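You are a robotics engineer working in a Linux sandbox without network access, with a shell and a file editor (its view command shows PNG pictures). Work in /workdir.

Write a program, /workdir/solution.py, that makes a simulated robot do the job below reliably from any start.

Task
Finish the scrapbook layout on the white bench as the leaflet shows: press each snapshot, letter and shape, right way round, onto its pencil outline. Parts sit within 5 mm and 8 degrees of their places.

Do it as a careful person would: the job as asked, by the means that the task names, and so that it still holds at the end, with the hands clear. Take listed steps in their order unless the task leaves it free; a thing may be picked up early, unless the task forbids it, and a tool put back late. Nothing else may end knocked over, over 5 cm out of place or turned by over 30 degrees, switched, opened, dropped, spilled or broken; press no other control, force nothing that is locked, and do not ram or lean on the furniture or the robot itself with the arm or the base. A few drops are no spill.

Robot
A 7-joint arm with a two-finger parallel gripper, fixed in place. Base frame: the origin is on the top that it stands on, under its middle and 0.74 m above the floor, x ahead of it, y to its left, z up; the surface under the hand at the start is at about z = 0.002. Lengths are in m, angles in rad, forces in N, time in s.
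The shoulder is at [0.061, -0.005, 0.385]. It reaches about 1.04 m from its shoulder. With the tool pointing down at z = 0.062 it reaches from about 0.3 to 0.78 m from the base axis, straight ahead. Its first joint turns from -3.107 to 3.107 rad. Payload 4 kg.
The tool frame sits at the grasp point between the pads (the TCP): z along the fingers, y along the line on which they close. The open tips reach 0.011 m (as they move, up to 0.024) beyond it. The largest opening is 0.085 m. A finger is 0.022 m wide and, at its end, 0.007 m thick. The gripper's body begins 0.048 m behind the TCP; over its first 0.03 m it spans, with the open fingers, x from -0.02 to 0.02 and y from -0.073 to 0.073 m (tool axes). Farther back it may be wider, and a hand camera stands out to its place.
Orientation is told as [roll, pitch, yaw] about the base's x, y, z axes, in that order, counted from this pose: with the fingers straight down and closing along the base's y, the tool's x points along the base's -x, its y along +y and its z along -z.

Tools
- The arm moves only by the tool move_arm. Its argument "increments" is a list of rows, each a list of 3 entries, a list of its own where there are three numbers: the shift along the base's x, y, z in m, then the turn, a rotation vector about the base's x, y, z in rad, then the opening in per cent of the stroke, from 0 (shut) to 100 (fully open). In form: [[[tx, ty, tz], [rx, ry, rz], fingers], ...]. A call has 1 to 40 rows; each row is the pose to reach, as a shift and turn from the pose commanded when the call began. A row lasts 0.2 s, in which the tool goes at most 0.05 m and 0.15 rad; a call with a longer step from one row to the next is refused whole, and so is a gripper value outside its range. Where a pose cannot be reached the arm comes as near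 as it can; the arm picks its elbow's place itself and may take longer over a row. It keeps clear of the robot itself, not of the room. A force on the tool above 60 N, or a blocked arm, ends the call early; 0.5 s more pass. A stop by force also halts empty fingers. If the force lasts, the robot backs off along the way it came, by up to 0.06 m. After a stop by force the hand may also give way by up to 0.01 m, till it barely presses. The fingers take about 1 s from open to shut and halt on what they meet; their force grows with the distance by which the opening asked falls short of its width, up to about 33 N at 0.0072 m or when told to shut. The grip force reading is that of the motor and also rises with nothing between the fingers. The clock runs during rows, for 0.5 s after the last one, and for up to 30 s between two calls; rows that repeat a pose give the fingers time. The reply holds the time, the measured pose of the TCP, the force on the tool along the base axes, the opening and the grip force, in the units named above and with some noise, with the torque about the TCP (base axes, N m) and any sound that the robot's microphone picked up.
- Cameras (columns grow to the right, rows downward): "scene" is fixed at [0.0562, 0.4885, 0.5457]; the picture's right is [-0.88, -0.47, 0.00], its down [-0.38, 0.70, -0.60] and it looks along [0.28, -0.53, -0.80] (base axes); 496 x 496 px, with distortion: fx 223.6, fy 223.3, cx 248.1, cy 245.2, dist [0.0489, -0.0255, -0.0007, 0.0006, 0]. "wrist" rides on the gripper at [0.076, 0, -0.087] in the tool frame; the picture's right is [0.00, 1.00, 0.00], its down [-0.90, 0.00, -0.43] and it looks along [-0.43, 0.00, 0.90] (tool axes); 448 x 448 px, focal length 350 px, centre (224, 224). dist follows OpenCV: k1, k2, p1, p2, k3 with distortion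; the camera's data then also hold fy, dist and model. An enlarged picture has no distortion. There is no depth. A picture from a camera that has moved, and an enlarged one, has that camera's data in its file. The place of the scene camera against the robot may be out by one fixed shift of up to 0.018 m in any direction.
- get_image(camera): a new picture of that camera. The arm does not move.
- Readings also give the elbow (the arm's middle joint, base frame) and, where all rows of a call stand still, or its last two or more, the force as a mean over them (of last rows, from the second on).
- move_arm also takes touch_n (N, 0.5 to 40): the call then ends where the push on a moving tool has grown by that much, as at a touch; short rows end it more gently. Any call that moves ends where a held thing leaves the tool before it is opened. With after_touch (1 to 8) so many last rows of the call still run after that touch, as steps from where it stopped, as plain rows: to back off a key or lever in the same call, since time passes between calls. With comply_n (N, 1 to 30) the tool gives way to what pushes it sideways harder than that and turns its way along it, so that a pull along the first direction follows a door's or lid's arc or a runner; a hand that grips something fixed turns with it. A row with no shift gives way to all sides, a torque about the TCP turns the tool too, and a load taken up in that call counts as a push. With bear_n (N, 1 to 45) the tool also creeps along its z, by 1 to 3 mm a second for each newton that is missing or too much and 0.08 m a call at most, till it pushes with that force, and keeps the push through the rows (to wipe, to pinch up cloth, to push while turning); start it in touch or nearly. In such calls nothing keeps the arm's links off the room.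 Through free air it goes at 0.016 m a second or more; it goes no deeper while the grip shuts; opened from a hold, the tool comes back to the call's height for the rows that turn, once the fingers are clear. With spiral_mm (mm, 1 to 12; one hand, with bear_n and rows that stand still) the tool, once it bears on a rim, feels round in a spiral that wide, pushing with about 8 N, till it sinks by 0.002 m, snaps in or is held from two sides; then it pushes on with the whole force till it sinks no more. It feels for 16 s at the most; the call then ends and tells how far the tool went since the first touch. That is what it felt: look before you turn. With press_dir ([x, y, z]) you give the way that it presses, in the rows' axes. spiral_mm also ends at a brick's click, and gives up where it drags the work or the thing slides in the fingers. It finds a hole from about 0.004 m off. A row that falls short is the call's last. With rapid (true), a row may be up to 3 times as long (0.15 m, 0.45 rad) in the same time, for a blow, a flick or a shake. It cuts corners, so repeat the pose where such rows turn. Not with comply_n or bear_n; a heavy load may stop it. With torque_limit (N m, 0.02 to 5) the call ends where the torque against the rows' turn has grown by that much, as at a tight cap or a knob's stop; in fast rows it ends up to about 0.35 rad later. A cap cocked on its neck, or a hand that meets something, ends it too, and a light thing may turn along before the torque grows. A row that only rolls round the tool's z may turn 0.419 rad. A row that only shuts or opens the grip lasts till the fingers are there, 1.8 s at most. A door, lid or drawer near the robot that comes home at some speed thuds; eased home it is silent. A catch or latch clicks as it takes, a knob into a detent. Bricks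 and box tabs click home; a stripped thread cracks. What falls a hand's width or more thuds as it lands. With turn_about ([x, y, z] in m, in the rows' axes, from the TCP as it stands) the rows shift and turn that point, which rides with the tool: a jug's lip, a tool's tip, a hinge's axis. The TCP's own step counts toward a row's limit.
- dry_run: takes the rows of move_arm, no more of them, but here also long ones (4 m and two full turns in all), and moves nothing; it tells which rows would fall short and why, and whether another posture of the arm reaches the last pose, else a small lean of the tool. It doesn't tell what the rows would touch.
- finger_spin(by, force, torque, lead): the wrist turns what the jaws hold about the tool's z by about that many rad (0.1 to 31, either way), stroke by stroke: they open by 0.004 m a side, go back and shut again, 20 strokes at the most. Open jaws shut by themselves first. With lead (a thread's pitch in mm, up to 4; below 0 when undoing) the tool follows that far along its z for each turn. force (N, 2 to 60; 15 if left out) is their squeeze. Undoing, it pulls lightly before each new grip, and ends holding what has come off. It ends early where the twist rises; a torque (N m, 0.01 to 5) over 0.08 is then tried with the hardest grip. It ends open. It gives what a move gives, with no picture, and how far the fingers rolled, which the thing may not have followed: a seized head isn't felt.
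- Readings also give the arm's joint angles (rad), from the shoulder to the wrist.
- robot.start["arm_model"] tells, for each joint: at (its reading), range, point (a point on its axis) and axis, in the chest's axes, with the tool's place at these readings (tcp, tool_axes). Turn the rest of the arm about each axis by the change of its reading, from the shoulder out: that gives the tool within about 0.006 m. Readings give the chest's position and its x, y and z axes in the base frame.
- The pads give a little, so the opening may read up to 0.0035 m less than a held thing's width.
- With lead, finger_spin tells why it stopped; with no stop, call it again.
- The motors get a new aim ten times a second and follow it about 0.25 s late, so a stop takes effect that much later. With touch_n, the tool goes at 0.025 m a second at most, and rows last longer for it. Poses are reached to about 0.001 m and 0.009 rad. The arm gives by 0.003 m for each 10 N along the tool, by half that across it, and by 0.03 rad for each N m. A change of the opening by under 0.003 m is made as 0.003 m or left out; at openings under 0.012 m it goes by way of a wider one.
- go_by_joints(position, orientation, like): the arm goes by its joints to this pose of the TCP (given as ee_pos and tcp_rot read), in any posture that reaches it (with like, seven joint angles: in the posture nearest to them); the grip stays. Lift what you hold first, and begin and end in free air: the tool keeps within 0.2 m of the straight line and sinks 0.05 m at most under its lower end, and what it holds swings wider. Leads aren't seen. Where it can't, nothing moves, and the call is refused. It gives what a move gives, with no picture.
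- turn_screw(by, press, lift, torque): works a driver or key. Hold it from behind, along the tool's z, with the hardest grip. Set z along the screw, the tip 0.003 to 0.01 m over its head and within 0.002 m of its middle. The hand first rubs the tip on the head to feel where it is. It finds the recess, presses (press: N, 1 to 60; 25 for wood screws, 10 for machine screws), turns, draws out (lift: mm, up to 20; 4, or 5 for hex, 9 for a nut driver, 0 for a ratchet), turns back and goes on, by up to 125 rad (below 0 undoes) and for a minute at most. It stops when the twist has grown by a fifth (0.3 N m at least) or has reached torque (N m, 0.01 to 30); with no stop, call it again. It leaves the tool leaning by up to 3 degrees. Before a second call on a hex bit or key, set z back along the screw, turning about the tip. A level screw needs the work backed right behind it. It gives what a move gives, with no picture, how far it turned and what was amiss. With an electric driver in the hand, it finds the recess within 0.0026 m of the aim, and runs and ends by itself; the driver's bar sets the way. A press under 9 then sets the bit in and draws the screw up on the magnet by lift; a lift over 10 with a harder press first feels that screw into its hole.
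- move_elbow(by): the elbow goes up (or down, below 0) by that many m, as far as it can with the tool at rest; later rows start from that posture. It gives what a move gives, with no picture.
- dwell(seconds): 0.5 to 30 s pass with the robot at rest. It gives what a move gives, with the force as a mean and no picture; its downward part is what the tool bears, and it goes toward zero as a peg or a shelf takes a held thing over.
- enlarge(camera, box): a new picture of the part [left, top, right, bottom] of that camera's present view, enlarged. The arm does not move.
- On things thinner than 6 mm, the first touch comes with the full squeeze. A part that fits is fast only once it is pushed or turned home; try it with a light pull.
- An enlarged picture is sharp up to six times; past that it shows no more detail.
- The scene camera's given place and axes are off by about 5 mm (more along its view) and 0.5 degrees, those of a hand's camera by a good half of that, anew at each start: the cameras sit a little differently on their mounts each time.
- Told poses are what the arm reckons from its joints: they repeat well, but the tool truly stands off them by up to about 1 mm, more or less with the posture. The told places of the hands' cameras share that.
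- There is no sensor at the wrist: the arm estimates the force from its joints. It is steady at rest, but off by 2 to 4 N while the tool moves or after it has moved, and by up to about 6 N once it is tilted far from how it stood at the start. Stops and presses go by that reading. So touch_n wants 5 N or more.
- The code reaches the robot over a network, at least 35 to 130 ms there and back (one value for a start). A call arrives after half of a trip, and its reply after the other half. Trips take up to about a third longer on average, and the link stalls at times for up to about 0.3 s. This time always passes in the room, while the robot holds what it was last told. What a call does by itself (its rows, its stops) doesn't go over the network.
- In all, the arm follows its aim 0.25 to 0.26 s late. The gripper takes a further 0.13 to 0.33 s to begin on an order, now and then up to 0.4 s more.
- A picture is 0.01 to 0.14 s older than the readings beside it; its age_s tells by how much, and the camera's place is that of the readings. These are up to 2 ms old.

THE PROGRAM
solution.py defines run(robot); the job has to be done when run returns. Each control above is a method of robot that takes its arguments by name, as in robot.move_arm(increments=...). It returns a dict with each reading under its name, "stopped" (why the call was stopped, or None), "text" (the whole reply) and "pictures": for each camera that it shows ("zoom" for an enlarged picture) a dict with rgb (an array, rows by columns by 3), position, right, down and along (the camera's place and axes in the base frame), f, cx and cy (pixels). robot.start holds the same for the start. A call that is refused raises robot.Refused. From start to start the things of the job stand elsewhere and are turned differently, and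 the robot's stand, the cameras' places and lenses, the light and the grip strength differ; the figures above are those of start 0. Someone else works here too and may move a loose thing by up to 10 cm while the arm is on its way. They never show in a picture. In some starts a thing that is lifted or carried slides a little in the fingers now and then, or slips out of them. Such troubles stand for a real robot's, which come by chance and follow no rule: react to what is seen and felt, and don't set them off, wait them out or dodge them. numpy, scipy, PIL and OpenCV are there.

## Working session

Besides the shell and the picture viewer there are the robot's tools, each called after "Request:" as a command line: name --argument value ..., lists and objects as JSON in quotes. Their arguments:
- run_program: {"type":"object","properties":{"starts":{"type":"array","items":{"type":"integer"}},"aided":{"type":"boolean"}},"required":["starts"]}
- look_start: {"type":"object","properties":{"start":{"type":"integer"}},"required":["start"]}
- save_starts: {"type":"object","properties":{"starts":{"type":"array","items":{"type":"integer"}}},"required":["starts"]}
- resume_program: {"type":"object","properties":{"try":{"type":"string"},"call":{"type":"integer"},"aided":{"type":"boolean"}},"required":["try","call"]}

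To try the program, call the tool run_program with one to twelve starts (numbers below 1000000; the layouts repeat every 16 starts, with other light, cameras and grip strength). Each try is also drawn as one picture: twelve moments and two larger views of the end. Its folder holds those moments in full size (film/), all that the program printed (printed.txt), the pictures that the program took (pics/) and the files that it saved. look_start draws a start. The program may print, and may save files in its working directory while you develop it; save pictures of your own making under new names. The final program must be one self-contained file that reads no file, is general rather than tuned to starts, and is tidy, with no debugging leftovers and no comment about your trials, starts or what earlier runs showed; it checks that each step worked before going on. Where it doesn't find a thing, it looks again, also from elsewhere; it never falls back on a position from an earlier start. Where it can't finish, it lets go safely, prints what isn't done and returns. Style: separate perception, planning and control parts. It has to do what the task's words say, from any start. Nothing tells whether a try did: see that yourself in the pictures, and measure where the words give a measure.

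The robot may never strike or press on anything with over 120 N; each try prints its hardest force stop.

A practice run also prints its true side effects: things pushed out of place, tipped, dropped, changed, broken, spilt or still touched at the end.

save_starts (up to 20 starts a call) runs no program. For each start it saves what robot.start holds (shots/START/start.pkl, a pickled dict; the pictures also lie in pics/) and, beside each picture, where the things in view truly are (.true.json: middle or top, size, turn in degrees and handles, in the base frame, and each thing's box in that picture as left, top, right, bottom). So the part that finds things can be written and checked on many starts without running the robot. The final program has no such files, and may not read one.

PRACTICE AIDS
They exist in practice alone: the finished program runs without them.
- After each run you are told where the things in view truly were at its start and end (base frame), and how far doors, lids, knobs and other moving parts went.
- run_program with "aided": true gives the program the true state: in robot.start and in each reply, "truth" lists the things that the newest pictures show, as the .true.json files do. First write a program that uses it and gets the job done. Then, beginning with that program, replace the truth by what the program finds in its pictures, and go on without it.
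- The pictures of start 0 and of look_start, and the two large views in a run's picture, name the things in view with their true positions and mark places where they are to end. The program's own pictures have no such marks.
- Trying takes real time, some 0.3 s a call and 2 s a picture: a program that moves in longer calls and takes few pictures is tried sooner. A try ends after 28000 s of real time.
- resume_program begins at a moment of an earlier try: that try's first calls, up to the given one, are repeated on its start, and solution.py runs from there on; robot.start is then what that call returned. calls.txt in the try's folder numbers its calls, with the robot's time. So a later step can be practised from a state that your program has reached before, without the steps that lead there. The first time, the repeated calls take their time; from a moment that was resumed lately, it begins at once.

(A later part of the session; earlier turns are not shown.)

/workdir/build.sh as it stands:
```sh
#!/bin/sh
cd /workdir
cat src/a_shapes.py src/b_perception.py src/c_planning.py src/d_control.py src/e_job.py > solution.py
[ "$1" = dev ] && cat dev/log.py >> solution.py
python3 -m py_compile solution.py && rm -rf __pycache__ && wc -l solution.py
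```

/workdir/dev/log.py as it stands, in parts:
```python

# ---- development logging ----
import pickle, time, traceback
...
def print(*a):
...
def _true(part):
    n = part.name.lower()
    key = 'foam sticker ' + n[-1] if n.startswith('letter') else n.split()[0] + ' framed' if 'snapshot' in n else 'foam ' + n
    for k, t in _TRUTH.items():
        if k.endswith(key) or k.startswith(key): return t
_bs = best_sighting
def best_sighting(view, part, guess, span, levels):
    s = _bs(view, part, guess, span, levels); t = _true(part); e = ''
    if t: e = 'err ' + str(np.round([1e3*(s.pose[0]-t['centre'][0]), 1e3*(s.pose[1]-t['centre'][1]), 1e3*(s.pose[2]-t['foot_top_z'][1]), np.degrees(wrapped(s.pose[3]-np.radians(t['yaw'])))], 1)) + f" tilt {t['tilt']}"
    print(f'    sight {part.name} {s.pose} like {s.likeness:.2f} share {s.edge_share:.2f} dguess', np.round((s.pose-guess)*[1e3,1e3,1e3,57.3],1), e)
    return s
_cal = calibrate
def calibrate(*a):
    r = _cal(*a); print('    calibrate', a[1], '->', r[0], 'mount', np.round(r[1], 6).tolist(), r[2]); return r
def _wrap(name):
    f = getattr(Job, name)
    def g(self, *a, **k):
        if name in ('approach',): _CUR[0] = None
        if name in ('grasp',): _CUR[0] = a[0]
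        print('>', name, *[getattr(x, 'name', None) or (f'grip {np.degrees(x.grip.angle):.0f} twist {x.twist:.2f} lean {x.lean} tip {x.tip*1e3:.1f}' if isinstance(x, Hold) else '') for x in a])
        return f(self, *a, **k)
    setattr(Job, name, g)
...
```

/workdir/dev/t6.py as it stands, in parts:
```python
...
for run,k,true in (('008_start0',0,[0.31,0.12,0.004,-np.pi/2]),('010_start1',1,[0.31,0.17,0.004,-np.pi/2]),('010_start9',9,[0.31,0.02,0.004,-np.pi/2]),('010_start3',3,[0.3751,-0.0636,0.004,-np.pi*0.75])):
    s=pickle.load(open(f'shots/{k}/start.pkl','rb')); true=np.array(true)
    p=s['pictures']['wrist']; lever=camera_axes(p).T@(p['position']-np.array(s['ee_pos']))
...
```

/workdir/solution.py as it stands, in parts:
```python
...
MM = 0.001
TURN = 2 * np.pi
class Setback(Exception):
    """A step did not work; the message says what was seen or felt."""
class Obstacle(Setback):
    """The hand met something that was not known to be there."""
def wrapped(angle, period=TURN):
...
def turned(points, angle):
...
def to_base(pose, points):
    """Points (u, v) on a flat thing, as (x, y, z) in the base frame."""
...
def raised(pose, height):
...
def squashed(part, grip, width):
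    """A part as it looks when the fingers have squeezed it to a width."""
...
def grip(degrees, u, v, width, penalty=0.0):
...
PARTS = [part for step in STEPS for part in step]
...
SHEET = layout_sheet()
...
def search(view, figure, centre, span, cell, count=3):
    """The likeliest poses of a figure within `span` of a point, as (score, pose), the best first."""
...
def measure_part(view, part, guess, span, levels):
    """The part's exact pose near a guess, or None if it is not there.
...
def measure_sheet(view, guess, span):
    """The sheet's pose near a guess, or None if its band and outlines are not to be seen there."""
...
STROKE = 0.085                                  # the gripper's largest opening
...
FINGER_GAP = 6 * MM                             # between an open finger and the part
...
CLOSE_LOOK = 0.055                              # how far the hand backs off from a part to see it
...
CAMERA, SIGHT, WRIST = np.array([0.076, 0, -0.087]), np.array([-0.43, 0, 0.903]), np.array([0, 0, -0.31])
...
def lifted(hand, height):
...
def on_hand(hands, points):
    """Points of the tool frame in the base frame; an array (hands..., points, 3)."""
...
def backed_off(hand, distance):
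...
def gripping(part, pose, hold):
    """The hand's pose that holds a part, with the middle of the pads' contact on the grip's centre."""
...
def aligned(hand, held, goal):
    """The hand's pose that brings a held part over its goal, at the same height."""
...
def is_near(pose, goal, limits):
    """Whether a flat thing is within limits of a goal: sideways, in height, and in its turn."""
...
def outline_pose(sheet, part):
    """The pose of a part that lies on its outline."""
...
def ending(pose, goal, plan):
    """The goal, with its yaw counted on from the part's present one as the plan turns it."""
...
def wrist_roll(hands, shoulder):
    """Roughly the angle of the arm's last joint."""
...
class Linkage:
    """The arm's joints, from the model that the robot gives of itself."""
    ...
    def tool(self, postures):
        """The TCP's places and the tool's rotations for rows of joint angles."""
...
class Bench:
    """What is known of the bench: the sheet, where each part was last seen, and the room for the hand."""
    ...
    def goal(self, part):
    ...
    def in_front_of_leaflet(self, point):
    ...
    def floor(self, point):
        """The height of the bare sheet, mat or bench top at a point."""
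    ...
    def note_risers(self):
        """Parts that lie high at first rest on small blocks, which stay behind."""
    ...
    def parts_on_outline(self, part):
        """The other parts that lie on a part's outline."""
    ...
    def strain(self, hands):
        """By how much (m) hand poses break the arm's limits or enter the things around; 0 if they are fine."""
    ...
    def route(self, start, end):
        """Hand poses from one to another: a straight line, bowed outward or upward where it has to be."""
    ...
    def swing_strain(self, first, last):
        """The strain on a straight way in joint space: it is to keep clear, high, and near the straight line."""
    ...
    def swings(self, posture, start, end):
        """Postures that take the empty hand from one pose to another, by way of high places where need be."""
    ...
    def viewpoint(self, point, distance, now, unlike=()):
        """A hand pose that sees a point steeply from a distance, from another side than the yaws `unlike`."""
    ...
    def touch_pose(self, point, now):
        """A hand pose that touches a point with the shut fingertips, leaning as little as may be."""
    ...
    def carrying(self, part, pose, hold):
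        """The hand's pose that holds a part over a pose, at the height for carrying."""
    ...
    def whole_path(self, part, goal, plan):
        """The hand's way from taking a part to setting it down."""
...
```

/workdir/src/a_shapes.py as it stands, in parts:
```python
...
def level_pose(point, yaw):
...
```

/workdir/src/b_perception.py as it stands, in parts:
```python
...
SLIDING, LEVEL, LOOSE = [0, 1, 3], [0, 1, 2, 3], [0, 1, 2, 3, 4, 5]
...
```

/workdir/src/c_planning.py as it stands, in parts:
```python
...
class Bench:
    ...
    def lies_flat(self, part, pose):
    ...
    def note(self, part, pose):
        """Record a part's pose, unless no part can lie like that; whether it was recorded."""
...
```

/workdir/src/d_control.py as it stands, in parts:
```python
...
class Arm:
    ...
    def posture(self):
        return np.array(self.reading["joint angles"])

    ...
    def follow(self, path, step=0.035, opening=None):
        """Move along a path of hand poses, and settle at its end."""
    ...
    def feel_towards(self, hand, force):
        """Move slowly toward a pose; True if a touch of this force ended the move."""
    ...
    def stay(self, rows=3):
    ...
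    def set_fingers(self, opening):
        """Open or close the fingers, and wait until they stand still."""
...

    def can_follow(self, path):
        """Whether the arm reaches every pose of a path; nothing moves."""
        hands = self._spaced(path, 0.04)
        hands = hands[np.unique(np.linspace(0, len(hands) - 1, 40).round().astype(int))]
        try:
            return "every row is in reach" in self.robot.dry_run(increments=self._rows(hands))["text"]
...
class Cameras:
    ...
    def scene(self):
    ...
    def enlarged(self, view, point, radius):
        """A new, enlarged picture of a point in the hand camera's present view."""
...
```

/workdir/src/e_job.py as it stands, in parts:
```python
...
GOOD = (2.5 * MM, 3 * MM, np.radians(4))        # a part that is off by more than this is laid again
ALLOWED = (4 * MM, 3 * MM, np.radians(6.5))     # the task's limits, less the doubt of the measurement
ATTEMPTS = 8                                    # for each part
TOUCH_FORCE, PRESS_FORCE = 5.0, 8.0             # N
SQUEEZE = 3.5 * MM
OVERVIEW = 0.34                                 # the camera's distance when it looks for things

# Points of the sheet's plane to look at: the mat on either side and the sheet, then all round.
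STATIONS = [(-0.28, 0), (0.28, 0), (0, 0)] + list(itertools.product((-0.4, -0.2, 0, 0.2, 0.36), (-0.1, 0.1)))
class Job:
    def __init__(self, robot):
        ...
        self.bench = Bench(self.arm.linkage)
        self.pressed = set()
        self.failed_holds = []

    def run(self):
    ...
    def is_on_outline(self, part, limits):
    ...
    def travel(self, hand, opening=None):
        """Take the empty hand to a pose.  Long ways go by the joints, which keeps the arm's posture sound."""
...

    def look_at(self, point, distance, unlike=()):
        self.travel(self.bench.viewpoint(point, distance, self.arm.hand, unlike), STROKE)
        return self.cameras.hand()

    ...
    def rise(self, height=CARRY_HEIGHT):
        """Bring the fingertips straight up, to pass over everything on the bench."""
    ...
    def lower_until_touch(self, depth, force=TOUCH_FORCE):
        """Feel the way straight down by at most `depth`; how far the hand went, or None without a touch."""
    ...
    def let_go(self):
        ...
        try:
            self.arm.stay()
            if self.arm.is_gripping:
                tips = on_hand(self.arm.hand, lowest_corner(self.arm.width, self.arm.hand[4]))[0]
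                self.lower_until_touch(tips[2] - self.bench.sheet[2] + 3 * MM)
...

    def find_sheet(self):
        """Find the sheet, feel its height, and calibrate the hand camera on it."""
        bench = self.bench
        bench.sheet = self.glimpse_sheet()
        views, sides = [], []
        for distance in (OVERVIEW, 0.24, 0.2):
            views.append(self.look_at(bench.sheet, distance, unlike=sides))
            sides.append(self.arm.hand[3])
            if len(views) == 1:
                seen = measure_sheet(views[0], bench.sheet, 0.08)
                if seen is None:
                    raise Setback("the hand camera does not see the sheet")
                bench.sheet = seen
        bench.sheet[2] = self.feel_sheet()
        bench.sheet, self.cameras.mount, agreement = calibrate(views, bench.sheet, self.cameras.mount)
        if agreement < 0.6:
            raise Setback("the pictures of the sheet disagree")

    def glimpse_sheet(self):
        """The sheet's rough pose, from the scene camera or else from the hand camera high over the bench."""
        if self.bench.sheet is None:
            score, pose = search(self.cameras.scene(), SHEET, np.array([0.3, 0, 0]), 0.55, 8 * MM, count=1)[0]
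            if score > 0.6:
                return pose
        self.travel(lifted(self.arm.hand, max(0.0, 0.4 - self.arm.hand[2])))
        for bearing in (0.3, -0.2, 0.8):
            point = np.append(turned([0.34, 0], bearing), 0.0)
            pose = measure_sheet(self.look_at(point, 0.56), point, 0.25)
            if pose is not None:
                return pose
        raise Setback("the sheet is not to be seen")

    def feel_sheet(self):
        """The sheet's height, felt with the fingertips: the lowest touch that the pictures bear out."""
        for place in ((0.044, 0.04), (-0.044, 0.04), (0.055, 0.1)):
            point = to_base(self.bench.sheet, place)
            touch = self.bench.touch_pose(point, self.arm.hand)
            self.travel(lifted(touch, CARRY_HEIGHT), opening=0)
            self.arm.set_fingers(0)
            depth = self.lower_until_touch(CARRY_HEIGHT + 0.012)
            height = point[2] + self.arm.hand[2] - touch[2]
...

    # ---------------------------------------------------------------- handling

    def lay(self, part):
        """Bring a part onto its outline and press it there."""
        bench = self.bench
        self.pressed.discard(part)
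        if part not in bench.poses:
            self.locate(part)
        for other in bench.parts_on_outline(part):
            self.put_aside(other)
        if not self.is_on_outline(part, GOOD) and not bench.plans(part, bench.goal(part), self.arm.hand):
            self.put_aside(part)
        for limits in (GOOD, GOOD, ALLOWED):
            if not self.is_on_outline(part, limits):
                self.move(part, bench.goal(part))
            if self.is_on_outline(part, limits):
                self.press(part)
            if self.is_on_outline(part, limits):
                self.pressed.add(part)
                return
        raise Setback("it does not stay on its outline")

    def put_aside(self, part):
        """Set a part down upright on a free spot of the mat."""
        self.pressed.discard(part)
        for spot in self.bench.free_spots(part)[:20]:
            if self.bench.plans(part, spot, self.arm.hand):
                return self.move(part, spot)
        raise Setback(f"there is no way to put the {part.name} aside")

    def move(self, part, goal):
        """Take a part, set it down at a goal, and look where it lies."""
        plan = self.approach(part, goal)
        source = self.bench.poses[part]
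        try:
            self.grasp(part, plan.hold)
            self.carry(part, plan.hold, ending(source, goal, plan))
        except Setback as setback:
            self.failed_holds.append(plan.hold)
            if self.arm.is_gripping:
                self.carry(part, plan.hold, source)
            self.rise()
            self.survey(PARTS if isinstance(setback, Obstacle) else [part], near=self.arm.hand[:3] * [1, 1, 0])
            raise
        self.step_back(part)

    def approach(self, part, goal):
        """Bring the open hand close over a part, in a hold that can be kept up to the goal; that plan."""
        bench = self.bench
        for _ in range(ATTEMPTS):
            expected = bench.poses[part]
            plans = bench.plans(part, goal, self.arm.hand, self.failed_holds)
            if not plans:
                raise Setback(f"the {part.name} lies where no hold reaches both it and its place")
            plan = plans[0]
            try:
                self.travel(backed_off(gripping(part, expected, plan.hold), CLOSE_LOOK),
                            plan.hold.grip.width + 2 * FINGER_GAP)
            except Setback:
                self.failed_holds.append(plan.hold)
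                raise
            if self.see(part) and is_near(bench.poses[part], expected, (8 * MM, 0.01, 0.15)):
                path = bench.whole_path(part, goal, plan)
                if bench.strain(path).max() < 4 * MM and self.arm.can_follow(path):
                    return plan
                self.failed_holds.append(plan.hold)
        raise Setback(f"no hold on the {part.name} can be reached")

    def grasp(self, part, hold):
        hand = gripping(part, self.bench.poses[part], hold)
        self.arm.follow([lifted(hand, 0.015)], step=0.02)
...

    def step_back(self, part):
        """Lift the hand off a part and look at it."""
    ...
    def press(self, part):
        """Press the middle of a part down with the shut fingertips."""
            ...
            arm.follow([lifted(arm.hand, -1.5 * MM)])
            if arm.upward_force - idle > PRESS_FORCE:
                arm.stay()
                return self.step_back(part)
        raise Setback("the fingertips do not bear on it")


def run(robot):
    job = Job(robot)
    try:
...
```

```bash
cd /workdir && python3 - <<'EOF'
p='src/e_job.py'; s=open(p).read()
s=s.replace('''SQUEEZE = 3.5 * MM
OVERVIEW = 0.34                                 # the camera's distance when it looks for things
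''','''OVERVIEW = 0.38                                 # the camera's distance when it looks for things
''')
s=s.replace('''        self.pressed = set()
        self.failed_holds = []
''','''        self.sheet_height = None
        self.pressed = set()
        self.failed_holds = []
''')
s=s.replace('''    def look_at(self, point, distance, unlike=()):
        self.travel(self.bench.viewpoint(point, distance, self.arm.hand, unlike), STROKE)
''','''    def look_at(self, point, distance, **unlike):
        self.travel(self.bench.viewpoint(point, distance, self.arm.hand, **unlike), STROKE)
''')
i=s.index('    def find_sheet(self'); j=s.index('    # ---------------------------------------------------------------- handling')
s=s[:i]+'''    def find_sheet(self):
        """Find the sheet, feel its height, and calibrate the hand camera on it."""
        bench = self.bench
        bench.sheet = self.glimpse_sheet()
        views = [self.look_at(bench.sheet, OVERVIEW)]
        seen = measure_sheet(views[0], bench.sheet, 0.08)
        if seen is None:
            raise Setback("the hand camera does not see the sheet")
        bench.sheet = seen
        views.append(self.look_at(seen, 0.21))
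        yaw = self.arm.hand[3]
        views += [self.look_at(to_base(seen, [u, 0]), 0.23, other_yaw=yaw) for u in (-0.09, 0.09)]
        if self.sheet_height is None:
            self.sheet_height = self.feel_sheet()
        sheet, mount, discord = calibrate(views, seen, self.sheet_height, self.cameras.mount)
        if discord > 0.55:
            raise Setback("the pictures of the sheet disagree")
        bench.sheet, self.cameras.mount = sheet, mount

    def glimpse_sheet(self):
        """The sheet's rough pose, from the scene camera or else from the hand camera high over the bench."""
        if self.bench.sheet is None:
            score, pose = search(self.cameras.scene(), SHEET, np.array([0.3, 0, 0]), 0.55, 8 * MM, count=1)[0]
            if score > 0.6:
                return pose
        self.travel(lifted(self.arm.hand, max(0.0, 0.4 - self.arm.hand[2])))
        for bearing in (0.3, -0.2, 0.8):
            point = np.append(turned([0.34, 0], bearing), 0.0)
            pose = measure_sheet(self.look_at(point, 0.56), point, 0.25)
            if pose is not None:
                return pose
        raise Setback("the sheet is not to be seen")

    def feel_sheet(self):
        """The sheet's height: that at which the fingertips meet it in two places."""
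        heights = []
        for place in itertools.product((0.044, -0.044), (0.05, 0.02)):
            point = to_base(self.bench.sheet, place)
            touch = self.bench.touch_pose(point, self.arm.hand)
            self.travel(lifted(touch, 0.035), opening=0)
            self.arm.set_fingers(0)
            if self.lower_until_touch(0.06) is not None:
                heights.append(point[2] + self.arm.hand[2] - touch[2])
            self.arm.follow([lifted(touch, 0.035)], step=0.012)
            for pair in itertools.combinations(heights, 2):
                if np.ptp(pair) < 1.5 * MM:
                    return np.mean(pair)
        raise Setback("the fingertips do not meet the sheet")

    def survey(self, parts, hints=()):
        """Look for parts all over the bench, first at the points `hints`; those that were not found."""
        missing = list(parts)
        stations = [to_base(self.bench.sheet, station) for station in STATIONS]
        if hints:
            stations.sort(key=lambda station: np.linalg.norm((station - hints[0][:3])[:2]))
        for point in [*hints, *stations]:
            if missing:
                found = self.find_near(missing, np.append(point[:2], self.bench.sheet[2] + 0.01))
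                missing = [part for part in missing if part not in found]
        return missing

    def find_near(self, parts, point):
        """Measure those of the parts that lie round a point, from two sides; the ones that were found."""
        first = self.look_at(point, OVERVIEW)
        rough = {part: self.pick_out(first, part, point) for part in parts}
        rough = {part: glimpse for part, glimpse in rough.items() if glimpse is not None}
        if not rough:
            return []
        middle = np.mean([pose[:3] for _, pose in rough.values()], axis=0)
        second = self.look_at(middle, OVERVIEW, other_camera=first.position)
        found = []
        for part, (close, pose) in rough.items():
            again = self.magnify(second, part, level_pose(pose, pose[3]), 0.015, LOOSE)
            if again is not None and self.bench.note(part, triangulate(part, [(close, pose), again])):
                found.append(part)
        return found

    def pick_out(self, view, part, point):
        """Search an overview for a part, and confirm it in an enlarged picture."""
        yaw = self.bench.poses.get(part, self.bench.sheet)[3]
        for score, rough in search(view, part, point, 0.19, min(part.radius / 15, 2.5 * MM)):
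            if score > 0.5 and self.bench.in_front_of_leaflet(rough):
                glimpse = self.magnify(view, part, level_pose(rough, yaw), 8 * MM, LOOSE)
                if glimpse is not None:
                    return glimpse
        return None

    def magnify(self, view, part, guess, span, free):
        """An enlarged view of a part and its pose there, or None if it is not near the guess."""
        close = self.cameras.enlarged(view, guess, 1.4 * part.radius + span)
        pose = measure_part(close, part, guess, span, free)
        return None if pose is None else (close, pose)

    def locate(self, part, *hints):
        if self.survey([part], hints):
            self.bench.poses.pop(part, None)
            raise Setback(f"the {part.name} is not to be seen")

    def see(self, part):
        """Measure a part again from where the hand is.  False if the hand had to go and look for it."""
        last = self.bench.poses[part]
        pose = measure_part(self.cameras.hand(), part, last, 0.012, SLIDING)
        if pose is None or not is_near(pose, last, UNMOVED):
            self.locate(part, last)
            return False
        self.bench.poses[part] = pose
        return True

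    def review(self, parts):
        """Look at the whole sheet from above, and again from two sides at any part that does not seem right."""
        bench, doubtful = self.bench, list(parts)
        view = self.look_at(bench.sheet, OVERVIEW)
        sheet = measure_sheet(view, bench.sheet, 0.02)
        if sheet is not None and is_near(sheet, bench.sheet, (3 * MM, 8 * MM, 0.015)):
            doubtful = [part for part in parts if not self.seems_to_lie_at(view, part, outline_pose(sheet, part))]
        else:
            self.find_sheet()
        for part in self.survey(doubtful, [bench.sheet]):
            bench.poses.pop(part, None)

    def seems_to_lie_at(self, view, part, goal):
        glimpse = self.magnify(view, part, goal, 8 * MM, SLIDING)
        return glimpse is not None and is_near(glimpse[1], goal, ALLOWED)

'''+s[j:]
s=s.replace('''ATTEMPTS = 8  ''','''UNMOVED = (6 * MM, 3 * MM, np.radians(9))       # a part that is further than this from its last pose is looked for
ATTEMPTS = 8  ''')
i=s.index('    def lay(self'); j=s.index('    def put_aside')
s=s[:i]+'''    def lay(self, part):
        """Bring a part onto its outline and press it there."""
        self.pressed.discard(part)
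        if part not in self.bench.poses:
            self.locate(part)
        self.make_way(part)
        for limits in (GOOD, GOOD, ALLOWED):
            if not self.is_on_outline(part, limits):
                self.move(part, self.bench.goal(part))
            if self.is_on_outline(part, limits):
                self.press(part)
            if self.is_on_outline(part, limits):
                self.pressed.add(part)
                return
        raise Setback("it does not stay on its outline")

    def make_way(self, part):
        """Clear a part's outline, and bring the part where one hold reaches both it and the outline."""
        bench = self.bench
        if self.is_on_outline(part, (0.015, 1.0, TURN)) and not bench.lies_flat(part, bench.poses[part]):
            self.put_aside(part)
            self.survey(PARTS, [bench.goal(part)])
        for other in bench.parts_on_outline(part):
            self.put_aside(other)
        if not self.is_on_outline(part, GOOD) and not bench.plans(part, bench.goal(part), self.arm.hand):
            self.put_aside(part)

'''+s[j:]
i=s.index('    def move(self'); j=s.index('    def step_back')
s=s[:i]+'''    def move(self, part, goal):
        """Take a part, set it down at a goal, and look where it lies."""
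        plan = self.approach(part, goal)
        source = self.bench.poses[part]
        try:
            self.grasp(part, plan.hold)
            self.carry(part, plan.hold, ending(source, goal, plan))
        except Setback as setback:
            self.failed_holds.append(plan.hold)
            hints = [self.arm.hand, source]
            if self.arm.holds_firmly():
                self.carry(part, plan.hold, source)
                hints.reverse()
            self.rise()
            self.survey(PARTS if isinstance(setback, Obstacle) else [part], hints)
            raise
        self.step_back(part)

    def approach(self, part, goal):
        """Bring the open hand close over a part, in a hold that can be kept up to the goal; that plan."""
        bench = self.bench
        for _ in range(ATTEMPTS):
            expected = bench.poses[part]
            plans = bench.plans(part, goal, self.arm.hand, self.failed_holds)
            if not plans:
                raise Setback(f"the {part.name} lies where no hold reaches both it and its place")
            plan = plans[0]
            look = backed_off(gripping(part, expected, plan.hold), CLOSE_LOOK)
            opening = plan.hold.grip.width + 2 * FINGER_GAP
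            self.failed_holds.append(plan.hold)
            self.travel(look, opening)
            if not self.see(part):
                if not is_near(bench.poses[part], expected, UNMOVED):
                    self.failed_holds.pop()
                    continue
                self.travel(look, opening)
            path = bench.whole_path(part, goal, plan)
            if bench.strain(path).max() < 4 * MM and self.arm.can_follow(path):
                self.failed_holds.pop()
                return plan
        raise Setback(f"no hold on the {part.name} can be reached")

    def grasp(self, part, hold):
        hand = gripping(part, self.bench.poses[part], hold)
        self.arm.follow([lifted(hand, 0.015 - min(hold.tip, 0))], step=0.02)
        if self.arm.feel_towards(hand, TOUCH_FORCE + 2) and self.arm.hand[2] > hand[2] + 2 * MM:
            raise Obstacle("the fingers met something beside it")
        for squeeze in (part.squeeze, part.squeeze + 3.5 * MM):
            self.arm.set_fingers(hold.grip.width - squeeze)
            if self.arm.holds_firmly():
                return
        self.arm.set_fingers(hold.grip.width + 2 * FINGER_GAP)
        raise Setback("the fingers closed on nothing")

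    def carry(self, part, hold, goal):
        """Carry the held part low over to a goal, line it up by sight, and set it down by touch."""
        arm, bench = self.arm, self.bench
        source = bench.poses[part]
        up, over = (bench.carrying(part, end, hold) for end in (source, goal))
        self.move_holding([lifted(arm.hand, max(0.0, up[2] - arm.hand[2]))], 0.01)
        self.move_holding(bench.route(arm.hand, over), 0.025)
        drop = over[2] - gripping(part, goal, hold)[2]
        held = measure_part(self.cameras.hand(), squashed(part, hold.grip, arm.width), raised(goal, drop), 0.015, SLIDING)
        if held is not None:
            over = aligned(arm.hand, held, goal)
        tips_under_foot = max(0.0, bench.floor(goal) - (goal[2] - part.thickness + hold.tip))
        self.set_down(lifted(over, tips_under_foot - drop), 3 * MM + part.radius * np.linalg.norm(source[4:]))
        arm.set_fingers(hold.grip.width + 2 * FINGER_GAP)
        bench.poses[part] = goal

    def move_holding(self, path, step):
        self.arm.follow(path, step)
        if not (self.arm.is_gripping or self.arm.holds_firmly()):
            raise Setback("it slipped out of the fingers")

    def set_down(self, down, leeway):
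        """Lower the hand until the part or the fingertips touch, which is to be at most `leeway` over a pose."""
        arm = self.arm
        arm.follow([lifted(down, max(0.018, arm.hand[2] - down[2] - 0.008)), lifted(down, leeway + 6 * MM)], step=0.01)
        for force in (TOUCH_FORCE, TOUCH_FORCE + 3):
            self.lower_until_touch(arm.hand[2] - down[2] + 3 * MM, force)
            if arm.hand[2] < down[2] + leeway:
                return
        raise Obstacle("something lies under it")

'''+s[j:]
s=s.replace('''            if arm.upward_force - idle > PRESS_FORCE:
                arm.stay()
                return self.step_back(part)
''','''            if arm.upward_force - idle > PRESS_FORCE:
                arm.stay()
                if arm.hand[2] > touch[2] + 3 * MM:
                    self.locate(part, touch)
                else:
                    self.step_back(part)
                return
''')
s=s.replace('''            self.arm.stay()
            if self.arm.is_gripping:
                tips''','''            if self.arm.holds_firmly():
                tips''')
open(p,'w').write(s)

p='src/d_control.py'; s=open(p).read()
s=s.replace('''    def can_follow(self''','''    def holds_firmly(self):
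        """Wait until the force of the grip is steady; whether the fingers then hold something."""
        for _ in range(4):
            before = self.reading["grasp_force"]
            self.stay()
            if abs(self.reading["grasp_force"] - before) < 0.6 + 0.3 * before:
                break
        return self.is_gripping

    def can_follow(self''')
open(p,'w').write(s)

p='dev/log.py'; s=open(p).read()
i=s.index('_bs = best_sighting'); j=s.index('def _wrap')
s=s[:i]+'''_bs = best_sighting
def _err(part, pose):
    t = _true(part)
    if not t: return ''
    return 'err ' + str(np.round([1e3*(pose[0]-t['centre'][0]), 1e3*(pose[1]-t['centre'][1]), 1e3*(pose[2]-t['foot_top_z'][1]), np.degrees(wrapped(pose[3]-np.radians(t['yaw'])))], 1)) + f" tilt {t['tilt']}"
def best_sighting(view, part, guess, span, free):
    s = _bs(view, part, guess, span, free)
    print(f'    sight{len(free)} {part.name} {s.pose} like {s.likeness:.2f} share {s.edge_share:.2f} dguess', np.round((s.pose-guess)[:4]*[1e3,1e3,1e3,57.3],1), _err(part, s.pose))
    return s
_tri = triangulate
def triangulate(part, glimpses):
    p = _tri(part, glimpses); print(f'    triang {part.name} {p} tiltdeg {np.degrees(np.linalg.norm(p[4:])):.1f}', _err(part, p)); return p
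_cal = calibrate
def calibrate(*a):
    r = _cal(*a); print('    calibrate', a[1], a[2], '->', r[0], 'mount', np.round(r[1], 6).tolist(), r[2]); return r
'''+s[j:]
open(p,'w').write(s)
EOF
./build.sh dev && cat > dev/t4.py <<'EOF'
import time,pickle
exec(open('solution.py').read().split('# ---- development')[0])
np.set_printoptions(precision=3,suppress=True,linewidth=200)
Q=dict(C=(-291,8),R=(-357,86),O=(-225,-70),P=(-357,8),F=(-357,-70),U=(-291,86),N=(-225,8),heart=(-291,-73),flower=(-225,86),teal=(282,80),pink=(235,-40),green=(330,-40))
key=lambda p:p.name.replace('letter ','').replace(' snapshot','')
for k,S in ((0,[0.31,0.12,0.004,-np.pi/2]),(1,[0.31,0.17,0.004,-np.pi/2]),(9,[0.31,0.02,0.004,-np.pi/2]),(3,[0.375,-0.064,0.004,-2.356])):
    st=pickle.load(open(f'shots/{k}/start.pkl','rb')); L=Linkage(st)
    b=Bench(L); b.sheet=S=level_pose(S,S[3])
    for p in PARTS: b.poses[p]=level_pose(to_base(raised(S,0.007+p.thickness),MM*np.array(Q[key(p)])),S[3])
    b.note_risers(); now=np.array(st['ee_pos']+[0,0]); q=np.array(st['joint angles']); print('SHEET',S)
    def go(v):
        global now,q
        t=time.time(); w=b.swings(q,now,v); legs=list(zip([q]+w,w)); now=v; q=w[-1]
        return f'legs {len(w)} strain {max(b.swing_strain(*l) for l in legs)*1e3:.1f} rad {sum(abs(l[1]-l[0]).max() for l in legs):.1f} q {q.round(2)} ikerr {np.linalg.norm(L.tool(q[None])[0][0]-v[:3])*1e3:.1f} cpu {time.time()-t:.1f}'
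    for d in (OVERVIEW,0.21):
        v=b.viewpoint(S,d,now); print(' view',v,b.strain(v),go(v))
    y=now[3]
    for u in (-0.09,0.09):
        v=b.viewpoint(to_base(S,[u,0]),0.23,now,other_yaw=y); print(' view',v,b.strain(v),go(v))
    for i,s_ in enumerate(STATIONS):
        v=b.viewpoint(to_base(S,s_),OVERVIEW,now); r=go(v); c=on_hand(v,CAMERA)[0]
        if i<3 or 'legs 1 strain 0.0' not in r: print(' station',s_,v,b.strain(v),r)
        v=b.viewpoint(to_base(S,s_),OVERVIEW,now,other_camera=c); r=go(v)
        if i<3 or 'legs 1 strain 0.0' not in r: print('  second',s_,v,b.strain(v),np.linalg.norm(on_hand(v,CAMERA)[0]-c).round(3),r)
    for p in PARTS:
        t=time.time(); pl=b.plans(p,b.goal(p),now); t=time.time()-t
        if not pl: print(p.name,'NONE'); continue
        h=pl[0].hold; path=b.whole_path(p,b.goal(p),pl[0]); look=backed_off(path[0],CLOSE_LOOK)
        tp=b.touch_pose(b.goal(p),backed_off(path[-1],CLOSE_LOOK))
        print(key(p),'grip',round(np.degrees(h.grip.angle)),'yaw',path[0][3].round(2),path[-1][3].round(2),'lean',h.lean,'tip',round(h.tip*1e3,1),'roll',wrist_roll(path[[0,-1]],b.shoulder).round(1),'strain',(b.strain(path).max()*1e3).round(1),'press',tp[3:],go(look))
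        now=backed_off(tp,CLOSE_LOOK); q=L.posture(now); b.poses[p]=b.goal(p)
EOF
python3 dev/t4.py
```

```text
1450 solution.py
SHEET [ 0.31   0.12   0.004 -1.571  0.     0.   ]
 view [ 0.323  0.085  0.278 -1.2    0.3  ] 0.0 legs 1 strain 0.0 rad 0.6 q [-0.06  0.19 -0.07  2.18 -0.34  0.91  2.16] ikerr 0.0 cpu 0.0
 view [ 0.325  0.081  0.108 -1.2    0.3  ] 0.0 legs 1 strain 0.0 rad 0.7 q [-0.3   0.71 -0.39  2.34 -0.13  0.23  2.06] ikerr 0.0 cpu 0.0
 view [ 0.27   0.22   0.128 -3.4    0.3  ] 0.0 legs 1 strain 0.0 rad 3.4 q [ 1.48  0.62  0.51  2.44  0.05  0.06 -1.37] ikerr 0.0 cpu 0.0
 view [ 0.297  0.069  0.128 -4.4    0.3  ] 0.0 legs 1 strain 0.0 rad 0.6 q [ 0.98  0.61  0.47  2.48  0.15  0.19 -1.99] ikerr 0.0 cpu 0.0
 station (-0.28, 0) [ 0.281  0.423  0.278 -3.8    0.3  ] 0.0 legs 1 strain 0.0 rad 0.9 q [ 1.35  0.58  0.13  1.53  0.23  1.14 -2.  ] ikerr 0.0 cpu 0.0
  second (-0.28, 0) [ 0.388  0.339  0.262 -3.8   -0.2  ] 0.0 0.188 legs 1 strain 0.0 rad 0.7 q [ 0.61  0.56 -0.1   1.61 -0.17  1.03 -1.26] ikerr 0.0 cpu 0.0
 station (0.28, 0) [ 0.286 -0.132  0.278 -4.     0.3  ] 0.0 legs 1 strain 0.0 rad 1.0 q [-0.43 -0.09 -0.06  2.48  0.28  0.5  -0.71] ikerr 0.0 cpu 0.0
  second (0.28, 0) [ 0.375 -0.235  0.262 -4.    -0.2  ] 0.0 0.188 legs 1 strain 0.0 rad 0.8 q [-0.68  0.5  -0.02  1.71 -0.03  1.12 -0.17] ikerr 0.0 cpu 0.0
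 station (0, 0) [ 0.286  0.148  0.278 -4.     0.3  ] 0.0 legs 1 strain 0.0 rad 1.9 q [ 0.97  0.13  0.06  2.25  0.38  0.86 -2.03] ikerr 0.0 cpu 0.0
  second (0, 0) [ 0.375  0.045  0.262 -4.    -0.2  ] 0.0 0.188 legs 1 strain 0.0 rad 1.3 q [-0.05  0.32 -0.06  2.03 -0.17  0.94 -0.75] ikerr 0.0 cpu 0.0
green grip 0 yaw -3.14 -3.14 lean 0.0 tip -2.0 roll [ 0.8 -0.1] strain 0.0 press [-3.142  0.   ] legs 1 strain 0.0 rad 2.3 q [-0.79  0.7   0.    2.36  0.    0.08  0.79] ikerr 0.0 cpu 0.0
pink grip 0 yaw -3.14 -3.14 lean -0.1 tip -2.0 roll [ 0.4 -0.4] strain 0.0 press [-3.142  0.   ] legs 1 strain 0.0 rad 0.6 q [-0.39  0.7   0.07  2.44  0.01  0.1   0.43] ikerr 0.0 cpu 0.0
teal grip 0 yaw -3.14 -3.14 lean 0.0 tip -2.0 roll [ 0.4 -0.7] strain 0.0 press [-3.142  0.   ] legs 1 strain 0.0 rad 0.9 q [-0.46  0.74  0.    2.13  0.    0.27  0.46] ikerr 0.0 cpu 0.0
P grip 90 yaw -1.57 -1.57 lean 0.0 tip -2.0 roll [0.5 1.2] strain 0.0 press [-1.571  0.   ] legs 1 strain 0.0 rad 1.2 q [1.08 0.94 0.   1.48 0.   0.72 0.49] ikerr 0.0 cpu 0.0
O grip 90 yaw -1.57 -1.57 lean 0.0 tip -2.0 roll [0.5 1.2] strain 0.0 press [-1.571  0.   ] legs 1 strain 0.0 rad 0.8 q [1.09 0.75 0.   2.06 0.   0.33 0.48] ikerr 0.0 cpu 0.0
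R grip 90 yaw -1.57 -1.57 lean 0.0 tip -2.0 roll [0.6 1.1] strain 0.0 press [-1.571  0.   ] legs 1 strain 0.0 rad 0.8 q [0.96 1.01 0.   1.31 0.   0.83 0.61] ikerr 0.0 cpu 0.0
C grip 90 yaw -1.57 -1.57 lean 0.0 tip -2.0 roll [0.6 1. ] strain 0.0 press [-1.571  0.   ] legs 1 strain 0.0 rad 0.5 q [1.01 0.85 0.   1.72 0.   0.56 0.56] ikerr 0.0 cpu 0.0
N grip 90 yaw -1.57 -1.57 lean 0.7 tip -2.0 roll [1.1 2.5] strain 0.1 press [-1.571  0.7  ] legs 2 strain 0.0 rad 1.0 q [-0.1   1.14 -0.63  2.37  0.29 -0.43  1.14] ikerr 0.0 cpu 0.1
U grip 90 yaw -1.57 -1.57 lean 0.8 tip -2.0 roll [1.1 2.5] strain 0.3 press [-1.371  0.8  ] legs 2 strain 0.0 rad 1.6 q [-0.17  1.29 -0.81  2.08  0.15 -0.19  1.34] ikerr 0.0 cpu 0.2
F grip 90 yaw -4.71 -4.71 lean 0.4 tip -2.0 roll [-2.9 -2.6] strain 0.0 press [-4.712  0.4  ] legs 2 strain 0.0 rad 5.7 q [ 1.31  1.18  0.05  0.97  0.06  1.37 -2.88] ikerr 0.0 cpu 0.1
flower grip 0 yaw -3.14 -3.14 lean 0.0 tip -2.0 roll [-0.8 -1. ] strain 0.0 press [-3.142  0.   ] legs 1 strain 0.4 rad 1.9 q [ 0.8   0.85  0.    1.74  0.    0.56 -0.8 ] ikerr 0.0 cpu 0.1
heart grip 0 yaw -3.14 -3.14 lean 0.0 tip -2.0 roll [-1.2 -0.1] strain 0.0 press [-3.142  0.   ] legs 1 strain 0.0 rad 0.6 q [ 1.15  0.81  0.    1.85  0.    0.48 -1.15] ikerr 0.0 cpu 0.0
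SHEET [ 0.31   0.17   0.004 -1.571  0.     0.   ]
 view [ 0.323  0.135  0.278 -1.2    0.3  ] 0.0 legs 1 strain 0.0 rad 1.4 q [ 0.09  0.19 -0.08  2.17 -0.37  0.87  2.02] ikerr 0.0 cpu 0.0
 view [ 0.325  0.131  0.108 -1.2    0.3  ] 0.0 legs 1 strain 0.0 rad 0.7 q [-0.16  0.72 -0.42  2.33 -0.12  0.2   1.89] ikerr 0.0 cpu 0.0
 view [ 0.27   0.27   0.128 -3.4    0.3  ] 0.0 legs 1 strain 0.0 rad 3.4 q [ 1.51  0.64  0.45  2.3   0.15  0.2  -1.54] ikerr 0.0 cpu 0.0
 view [ 0.29   0.116  0.128 -4.2    0.3  ] 0.0 legs 1 strain 0.0 rad 0.4 q [ 1.15  0.61  0.46  2.45  0.16  0.2  -1.97] ikerr 0.0 cpu 0.0
 station (-0.28, 0) [ 0.277  0.466  0.278 -3.6    0.3  ] 0.0 legs 1 strain 0.0 rad 1.0 q [ 1.4   0.63  0.15  1.44  0.23  1.13 -1.84] ikerr 0.0 cpu 0.0
  second (-0.28, 0) [ 0.399  0.406  0.262 -3.6   -0.2  ] 0.0 0.188 legs 1 strain 0.0 rad 0.7 q [ 0.71  0.69 -0.1   1.36 -0.14  1.16 -1.18] ikerr 0.0 cpu 0.0
 station (0.28, 0) [ 0.301 -0.106  0.28  -3.6    0.2  ] 0.0 legs 1 strain 0.0 rad 1.1 q [-0.41 -0.05 -0.    2.4   0.02  0.59 -0.07] ikerr 0.0 cpu 0.0
  second (0.28, 0) [ 0.264 -0.166  0.271 -5.4   -0.1  ] 0.0 0.177 legs 1 strain 0.0 rad 1.3 q [-0.82  0.11 -0.02  2.26 -0.14  0.79 -1.36] ikerr 0.0 cpu 0.0
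 station (0, 0) [ 0.286  0.198  0.278 -4.     0.3  ] 0.0 legs 1 strain 0.0 rad 1.9 q [ 1.08  0.22  0.08  2.14  0.34  0.91 -2.09] ikerr 0.0 cpu 0.0
  second (0, 0) [ 0.375  0.095  0.262 -4.    -0.2  ] 0.0 0.188 legs 1 strain 0.0 rad 1.2 q [ 0.08  0.32 -0.07  2.02 -0.18  0.92 -0.88] ikerr 0.0 cpu 0.0
green grip 0 yaw -3.14 -3.14 lean 0.0 tip -2.0 roll [ 0.7 -0.3] strain 0.0 press [-3.142  0.   ] legs 1 strain 0.0 rad 1.2 q [-0.66  0.69  0.    2.46 -0.   -0.02  0.66] ikerr 0.0 cpu 0.0
pink grip 0 yaw -3.14 -3.14 lean -0.2 tip -2.0 roll [ 0.2 -0.5] strain 0.0 press [-3.142  0.   ] legs 1 strain 0.0 rad 0.5 q [-0.18  0.72  0.06  2.37  0.02  0.25  0.21] ikerr 0.0 cpu 0.0
teal grip 0 yaw -3.14 -3.14 lean 0.0 tip -2.0 roll [ 0.3 -0.8] strain 0.0 press [-3.142  0.   ] legs 1 strain 0.0 rad 0.9 q [-0.33  0.72  0.    2.19  0.    0.22  0.33] ikerr 0.0 cpu 0.0
P grip 90 yaw -1.57 -1.57 lean 0.0 tip -2.0 roll [0.4 1.1] strain 0.0 press [-1.571  0.   ] legs 1 strain 0.0 rad 1.3 q [ 1.12  1.02 -0.    1.29 -0.    0.84  0.45] ikerr 0.0 cpu 0.0
O grip 90 yaw -1.57 -1.57 lean 0.0 tip -2.0 roll [0.4 1.1] strain 0.0 press [-1.571  0.   ] legs 1 strain 0.0 rad 0.7 q [1.14 0.79 0.   1.91 0.   0.44 0.43] ikerr 0.0 cpu 0.0
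R grip 90 yaw -1.57 -1.57 lean 0.0 tip -2.0 roll [0.6 1. ] strain 0.0 press [-1.571  0.   ] legs 1 strain 0.0 rad 0.9 q [ 1.    1.09 -0.    1.1  -0.    0.95  0.57] ikerr 0.0 cpu 0.0
C grip 90 yaw -1.57 -1.57 lean 0.0 tip -2.0 roll [0.5 0.9] strain 0.0 press [-1.571  0.   ] legs 1 strain 0.0 rad 0.5 q [1.06 0.91 0.   1.56 0.   0.67 0.51] ikerr 0.0 cpu 0.0
N grip 90 yaw -4.71 -4.71 lean 0.5 tip -2.0 roll [-2.7 -2.6] strain 0.0 press [-4.712  0.5  ] legs 1 strain 0.0 rad 3.7 q [ 1.19  1.16  0.1   1.1   0.12  1.35 -2.75] ikerr 0.0 cpu 0.0
U grip 90 yaw -4.71 -4.71 lean 0.4 tip -2.0 roll [-2.6 -2.6] strain 0.0 press [-4.712  0.4  ] legs 2 strain 0.0 rad 2.0 q [ 1.09  1.3   0.1   0.69  0.1   1.51 -2.64] ikerr 0.0 cpu 0.1
F grip 90 yaw -1.57 -1.57 lean -0.2 tip -2.0 roll [0.3 0.6] strain 0.0 press [-1.571 -0.3  ] legs 2 strain 0.0 rad 3.1 q [1.29 1.11 0.03 1.08 0.03 1.15 0.28] ikerr 0.0 cpu 0.1
flower grip 0 yaw -3.14 -3.14 lean 0.0 tip -2.0 roll [-0.9 -1.1] strain 0.0 press [-3.142  0.   ] legs 1 strain 0.0 rad 1.3 q [ 0.86  0.9   0.    1.6   0.    0.65 -0.86] ikerr 0.0 cpu 0.0
heart grip 0 yaw -3.14 -3.14 lean 0.0 tip -2.0 roll [-1.2 -0.2] strain 0.0 press [-3.142  0.   ] legs 1 strain 0.0 rad 0.7 q [ 1.19  0.87  0.    1.68  0.    0.59 -1.19] ikerr 0.0 cpu 0.0
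SHEET [ 0.31   0.02   0.004 -1.571  0.     0.   ]
 view [ 0.302 -0.016  0.278 -1.8    0.3  ] 0.0 legs 1 strain 0.0 rad 1.5 q [-0.48  0.07 -0.03  2.32 -0.39  0.85  2.06] ikerr 0.0 cpu 0.0
 view [ 0.309 -0.021  0.108 -1.6    0.3  ] 0.0 legs 1 strain 0.0 rad 0.7 q [-0.74  0.71 -0.41  2.43 -0.09  0.16  2.04] ikerr 0.0 cpu 0.0
 view [ 0.283  0.141  0.128 -4.     0.3  ] 0.0 legs 1 strain 0.0 rad 3.9 q [ 1.27  0.62  0.49  2.46  0.13  0.16 -1.84] ikerr 0.0 cpu 0.0
 view [ 0.314 -0.029  0.128 -4.8    0.3  ] 0.0 legs 1 strain 0.0 rad 0.7 q [ 0.57  0.61  0.46  2.45  0.16  0.21 -1.99] ikerr 0.0 cpu 0.0
 station (-0.28, 0) [ 0.281  0.323  0.278 -3.8    0.3  ] 0.0 legs 1 strain 0.0 rad 0.8 q [ 1.29  0.4   0.12  1.86  0.29  0.98 -2.  ] ikerr 0.0 cpu 0.0
  second (-0.28, 0) [ 0.388  0.239  0.262 -3.8   -0.2  ] 0.0 0.188 legs 1 strain 0.0 rad 0.9 q [ 0.42  0.45 -0.09  1.8  -0.17  0.98 -1.06] ikerr 0.0 cpu 0.0
 station (0.28, 0) [ 0.281 -0.237  0.278 -3.8    0.3  ] 0.0 legs 1 strain 0.0 rad 1.4 q [-0.91  0.05 -0.02  2.35 -0.15  0.46  0.36] ikerr 0.0 cpu 0.0
  second (0.28, 0) [ 0.388 -0.321  0.262 -3.8   -0.2  ] 0.0 0.188 legs 1 strain 0.0 rad 0.9 q [-0.76  0.63  0.01  1.47  0.02  1.24  0.1 ] ikerr 0.0 cpu 0.0
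 station (0, 0) [ 0.281  0.043  0.278 -3.8    0.3  ] 0.0 legs 1 strain 0.0 rad 1.7 q [ 0.52 -0.08 -0.05  2.48  0.44  0.7  -1.57] ikerr 0.0 cpu 0.0
  second (0, 0) [ 0.388 -0.041  0.262 -3.8   -0.2  ] 0.0 0.188 legs 1 strain 0.0 rad 1.2 q [-0.23  0.37 -0.03  1.94 -0.09  1.01 -0.4 ] ikerr 0.0 cpu 0.0
green grip 0 yaw -3.14 -3.14 lean 0.0 tip -2.0 roll [1.  0.3] strain 0.0 press [-3.142  0.   ] legs 1 strain 0.0 rad 1.0 q [-0.98  0.74  0.    2.11  0.    0.29  0.98] ikerr 0.0 cpu 0.0
pink grip 0 yaw -3.14 -3.14 lean -0.1 tip -2.0 roll [ 0.7 -0.1] strain 0.0 press [-3.142 -0.1  ] legs 1 strain 0.0 rad 0.4 q [-0.65  0.71  0.09  2.26  0.03  0.24  0.69] ikerr 0.0 cpu 0.0
teal grip 0 yaw -3.14 -3.14 lean 0.0 tip -2.0 roll [ 0.7 -0.4] strain 0.0 press [-3.142  0.   ] legs 1 strain 0.0 rad 0.7 q [-0.67  0.79  0.    1.95  0.    0.4   0.67] ikerr 0.0 cpu 0.0
P grip 90 yaw -1.57 -1.57 lean 0.0 tip -2.0 roll [0.6 1.5] strain 0.0 press [-1.571  0.   ] legs 1 strain 0.0 rad 1.0 q [0.97 0.82 0.   1.81 0.   0.51 0.6 ] ikerr 0.0 cpu 0.0
O grip 90 yaw -1.57 -1.57 lean 0.0 tip -2.0 roll [0.6 1.4] strain 0.0 press [-1.571  0.   ] legs 1 strain 0.0 rad 0.9 q [0.93 0.69 0.   2.34 0.   0.11 0.64] ikerr 0.0 cpu 0.0
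R grip 90 yaw -1.57 -1.57 lean 0.0 tip -2.0 roll [0.7 1.3] strain 0.0 press [-1.571  0.   ] legs 1 strain 0.0 rad 0.7 q [0.85 0.88 0.   1.64 0.   0.62 0.73] ikerr 0.0 cpu 0.0
C grip 90 yaw -1.57 -1.57 lean 0.0 tip -2.0 roll [0.7 1.2] strain 0.0 press [-1.571  0.   ] legs 1 strain 0.0 rad 0.6 q [0.87 0.76 0.   2.01 0.   0.37 0.7 ] ikerr 0.0 cpu 0.0
N grip 90 yaw -1.57 -1.57 lean 0.4 tip -2.0 roll [1.1 2.6] strain 0.0 press [-1.571  0.5  ] legs 1 strain 0.0 rad 0.5 q [ 0.01  0.86 -0.48  2.41  0.12 -0.2   1.14] ikerr 0.0 cpu 0.0
U grip 90 yaw -1.57 -1.57 lean 0.6 tip -2.0 roll [1.2 2.6] strain 0.0 press [-1.571  0.6  ] legs 2 strain 0.0 rad 1.6 q [-0.2   1.06 -0.69  2.16  0.05 -0.07  1.38] ikerr 0.0 cpu 0.2
F grip 90 yaw -4.71 -4.71 lean 0.7 tip -2.0 roll [-2.9 -2.5] strain 0.0 press [-4.712  0.7  ] legs 2 strain 0.0 rad 5.7 q [ 1.32  1.27  0.09  0.97  0.11  1.57 -2.88] ikerr 0.0 cpu 0.1
flower grip 0 yaw 0.0 0.0 lean 0.3 tip -2.0 roll [2.6 2.7] strain 0.0 press [0.  0.3] legs 2 strain 0.0 rad 5.6 q [ 0.44  0.92 -0.09  1.63 -0.09  0.86  2.7 ] ikerr 0.0 cpu 0.1
heart grip 0 yaw -3.14 -3.14 lean 0.0 tip -2.0 roll [-1.1  0.2] strain 0.0 press [-3.142  0.   ] legs 1 strain 0.0 rad 3.8 q [ 1.03  0.73  0.    2.15  0.    0.26 -1.03] ikerr 0.0 cpu 0.0
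SHEET [ 0.375 -0.064  0.004 -2.356  0.     0.   ]
 view [ 0.367 -0.1    0.278 -1.8    0.3  ] 0.0 legs 1 strain 0.0 rad 1.1 q [-0.67  0.28 -0.1   2.05 -0.32  0.94  2.12] ikerr 0.0 cpu 0.0
 view [ 0.366 -0.104  0.108 -1.8    0.3  ] 0.0 legs 1 strain 0.0 rad 0.6 q [-0.85  0.73 -0.34  2.2  -0.17  0.35  2.08] ikerr 0.0 cpu 0.0
 view [ 0.412  0.031  0.128 -4.     0.3  ] 0.0 legs 1 strain 0.0 rad 3.3 q [ 0.66  0.64  0.46  2.33  0.08  0.11 -1.24] ikerr 0.0 cpu 0.0
 view [ 0.315 -0.087  0.128 -4.8    0.3  ] 0.0 legs 1 strain 0.0 rad 0.5 q [ 0.39  0.62  0.51  2.47  0.11  0.13 -1.72] ikerr 0.0 cpu 0.0
 station (-0.28, 0) [ 0.562  0.169  0.278 -4.4    0.3  ] 0.0 legs 1 strain 0.0 rad 1.1 q [ 0.58  0.66  0.15  1.39  0.23  1.15 -1.82] ikerr 0.0 cpu 0.0
  second (-0.28, 0) [ 0.603  0.04   0.262 -4.4   -0.2  ] 0.0 0.188 legs 1 strain 0.0 rad 0.7 q [-0.09  0.73 -0.09  1.29 -0.14  1.2  -1.19] ikerr 0.0 cpu 0.0
 station (0.28, 0) [ 0.173 -0.225  0.278 -4.6    0.3  ] 0.0 legs 1 strain 0.0 rad 1.2 q [-1.01 -0.11 -0.08  2.5   0.29  0.51 -0.76] ikerr 0.0 cpu 0.0
  second (0.28, 0) [ 0.188 -0.36   0.262 -4.6   -0.2  ] 0.0 0.188 legs 1 strain 0.0 rad 0.7 q [-1.28  0.48 -0.02  1.75 -0.04  1.11 -0.18] ikerr 0.0 cpu 0.0
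 station (0, 0) [ 0.371 -0.027  0.278 -4.6    0.3  ] 0.0 legs 1 strain 0.0 rad 1.7 q [ 0.28  0.2   0.09  2.16  0.38  0.84 -1.91] ikerr 0.0 cpu 0.0
  second (0, 0) [ 0.386 -0.162  0.262 -4.6   -0.2  ] 0.0 0.188 legs 1 strain 0.0 rad 1.1 q [-0.64  0.4  -0.07  1.89 -0.15  0.99 -0.78] ikerr 0.0 cpu 0.0
green grip 0 yaw -3.93 -3.93 lean 0.0 tip -2.0 roll [ 0.6 -0.3] strain 0.0 press [-3.927  0.   ] legs 1 strain 0.0 rad 1.2 q [-1.38  0.7  -0.    2.43 -0.    0.02  0.6 ] ikerr 0.0 cpu 0.0
pink grip 0 yaw -3.93 -3.93 lean -0.1 tip -2.0 roll [ 0.2 -0.5] strain 0.0 press [-3.927  0.   ] legs 1 strain 0.0 rad 0.5 q [-0.98  0.7   0.03  2.44  0.01  0.1   0.22] ikerr 0.0 cpu 0.0
teal grip 0 yaw -3.93 -3.93 lean 0.0 tip -2.0 roll [ 0.3 -0.8] strain 0.0 press [-3.927  0.   ] legs 1 strain 0.0 rad 0.9 q [-1.08  0.73 -0.    2.15 -0.    0.26  0.3 ] ikerr 0.0 cpu 0.0
P grip 90 yaw -2.36 -2.36 lean 0.0 tip -2.0 roll [0.5 1.1] strain 0.0 press [-2.356  0.   ] legs 1 strain 0.0 rad 1.3 q [0.31 1.04 0.   1.22 0.   0.88 0.48] ikerr 0.0 cpu 0.0
O grip 90 yaw -2.36 -2.36 lean 0.0 tip -2.0 roll [0.5 1.1] strain 0.0 press [-2.356  0.   ] legs 1 strain 0.0 rad 0.7 q [ 0.33  0.81 -0.    1.86 -0.    0.48  0.46] ikerr 0.0 cpu 0.0
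R grip 90 yaw -2.36 -2.36 lean 0.0 tip -2.0 roll [0.6 1. ] strain 0.0 press [-2.356  0.   ] legs 1 strain 0.0 rad 0.9 q [0.2  1.13 0.   1.02 0.   1.   0.58] ikerr 0.0 cpu 0.0
C grip 90 yaw -2.36 -2.36 lean 0.0 tip -2.0 roll [0.5 0.9] strain 0.0 press [-2.356  0.   ] legs 1 strain 0.0 rad 0.5 q [0.25 0.93 0.   1.5  0.   0.71 0.54] ikerr 0.0 cpu 0.0
N grip 90 yaw -5.5 -5.5 lean 0.4 tip -2.0 roll [-2.7 -2.5] strain 0.0 press [-5.498  0.4  ] legs 1 strain 0.0 rad 3.6 q [ 0.36  1.1   0.09  1.18  0.1   1.22 -2.71] ikerr 0.0 cpu 0.0
U grip 90 yaw -5.5 -5.5 lean 0.3 tip -2.0 roll [-2.6 -2.5] strain 0.0 press [-5.498  0.3  ] legs 2 strain 0.0 rad 1.8 q [ 0.26  1.24  0.08  0.8   0.08  1.36 -2.61] ikerr 0.0 cpu 0.1
F grip 90 yaw -2.36 -2.36 lean -0.2 tip -2.0 roll [0.3 0.6] strain 0.0 press [-2.356 -0.2  ] legs 2 strain 0.0 rad 3.0 q [0.49 1.14 0.03 1.01 0.03 1.19 0.3 ] ikerr 0.0 cpu 0.1
flower grip 0 yaw -3.93 -3.93 lean 0.0 tip -2.0 roll [-0.9 -1. ] strain 0.0 press [-3.927  0.   ] legs 1 strain 0.0 rad 1.5 q [ 0.06  0.92  0.    1.53  0.    0.69 -0.85] ikerr 0.0 cpu 0.0
heart grip 0 yaw -3.93 -3.93 lean 0.0 tip -2.0 roll [-1.2 -0.2] strain 0.0 press [-3.927  0.   ] legs 1 strain 0.0 rad 0.7 q [ 0.38  0.89  0.    1.63  0.    0.62 -1.16] ikerr 0.0 cpu 0.0
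```

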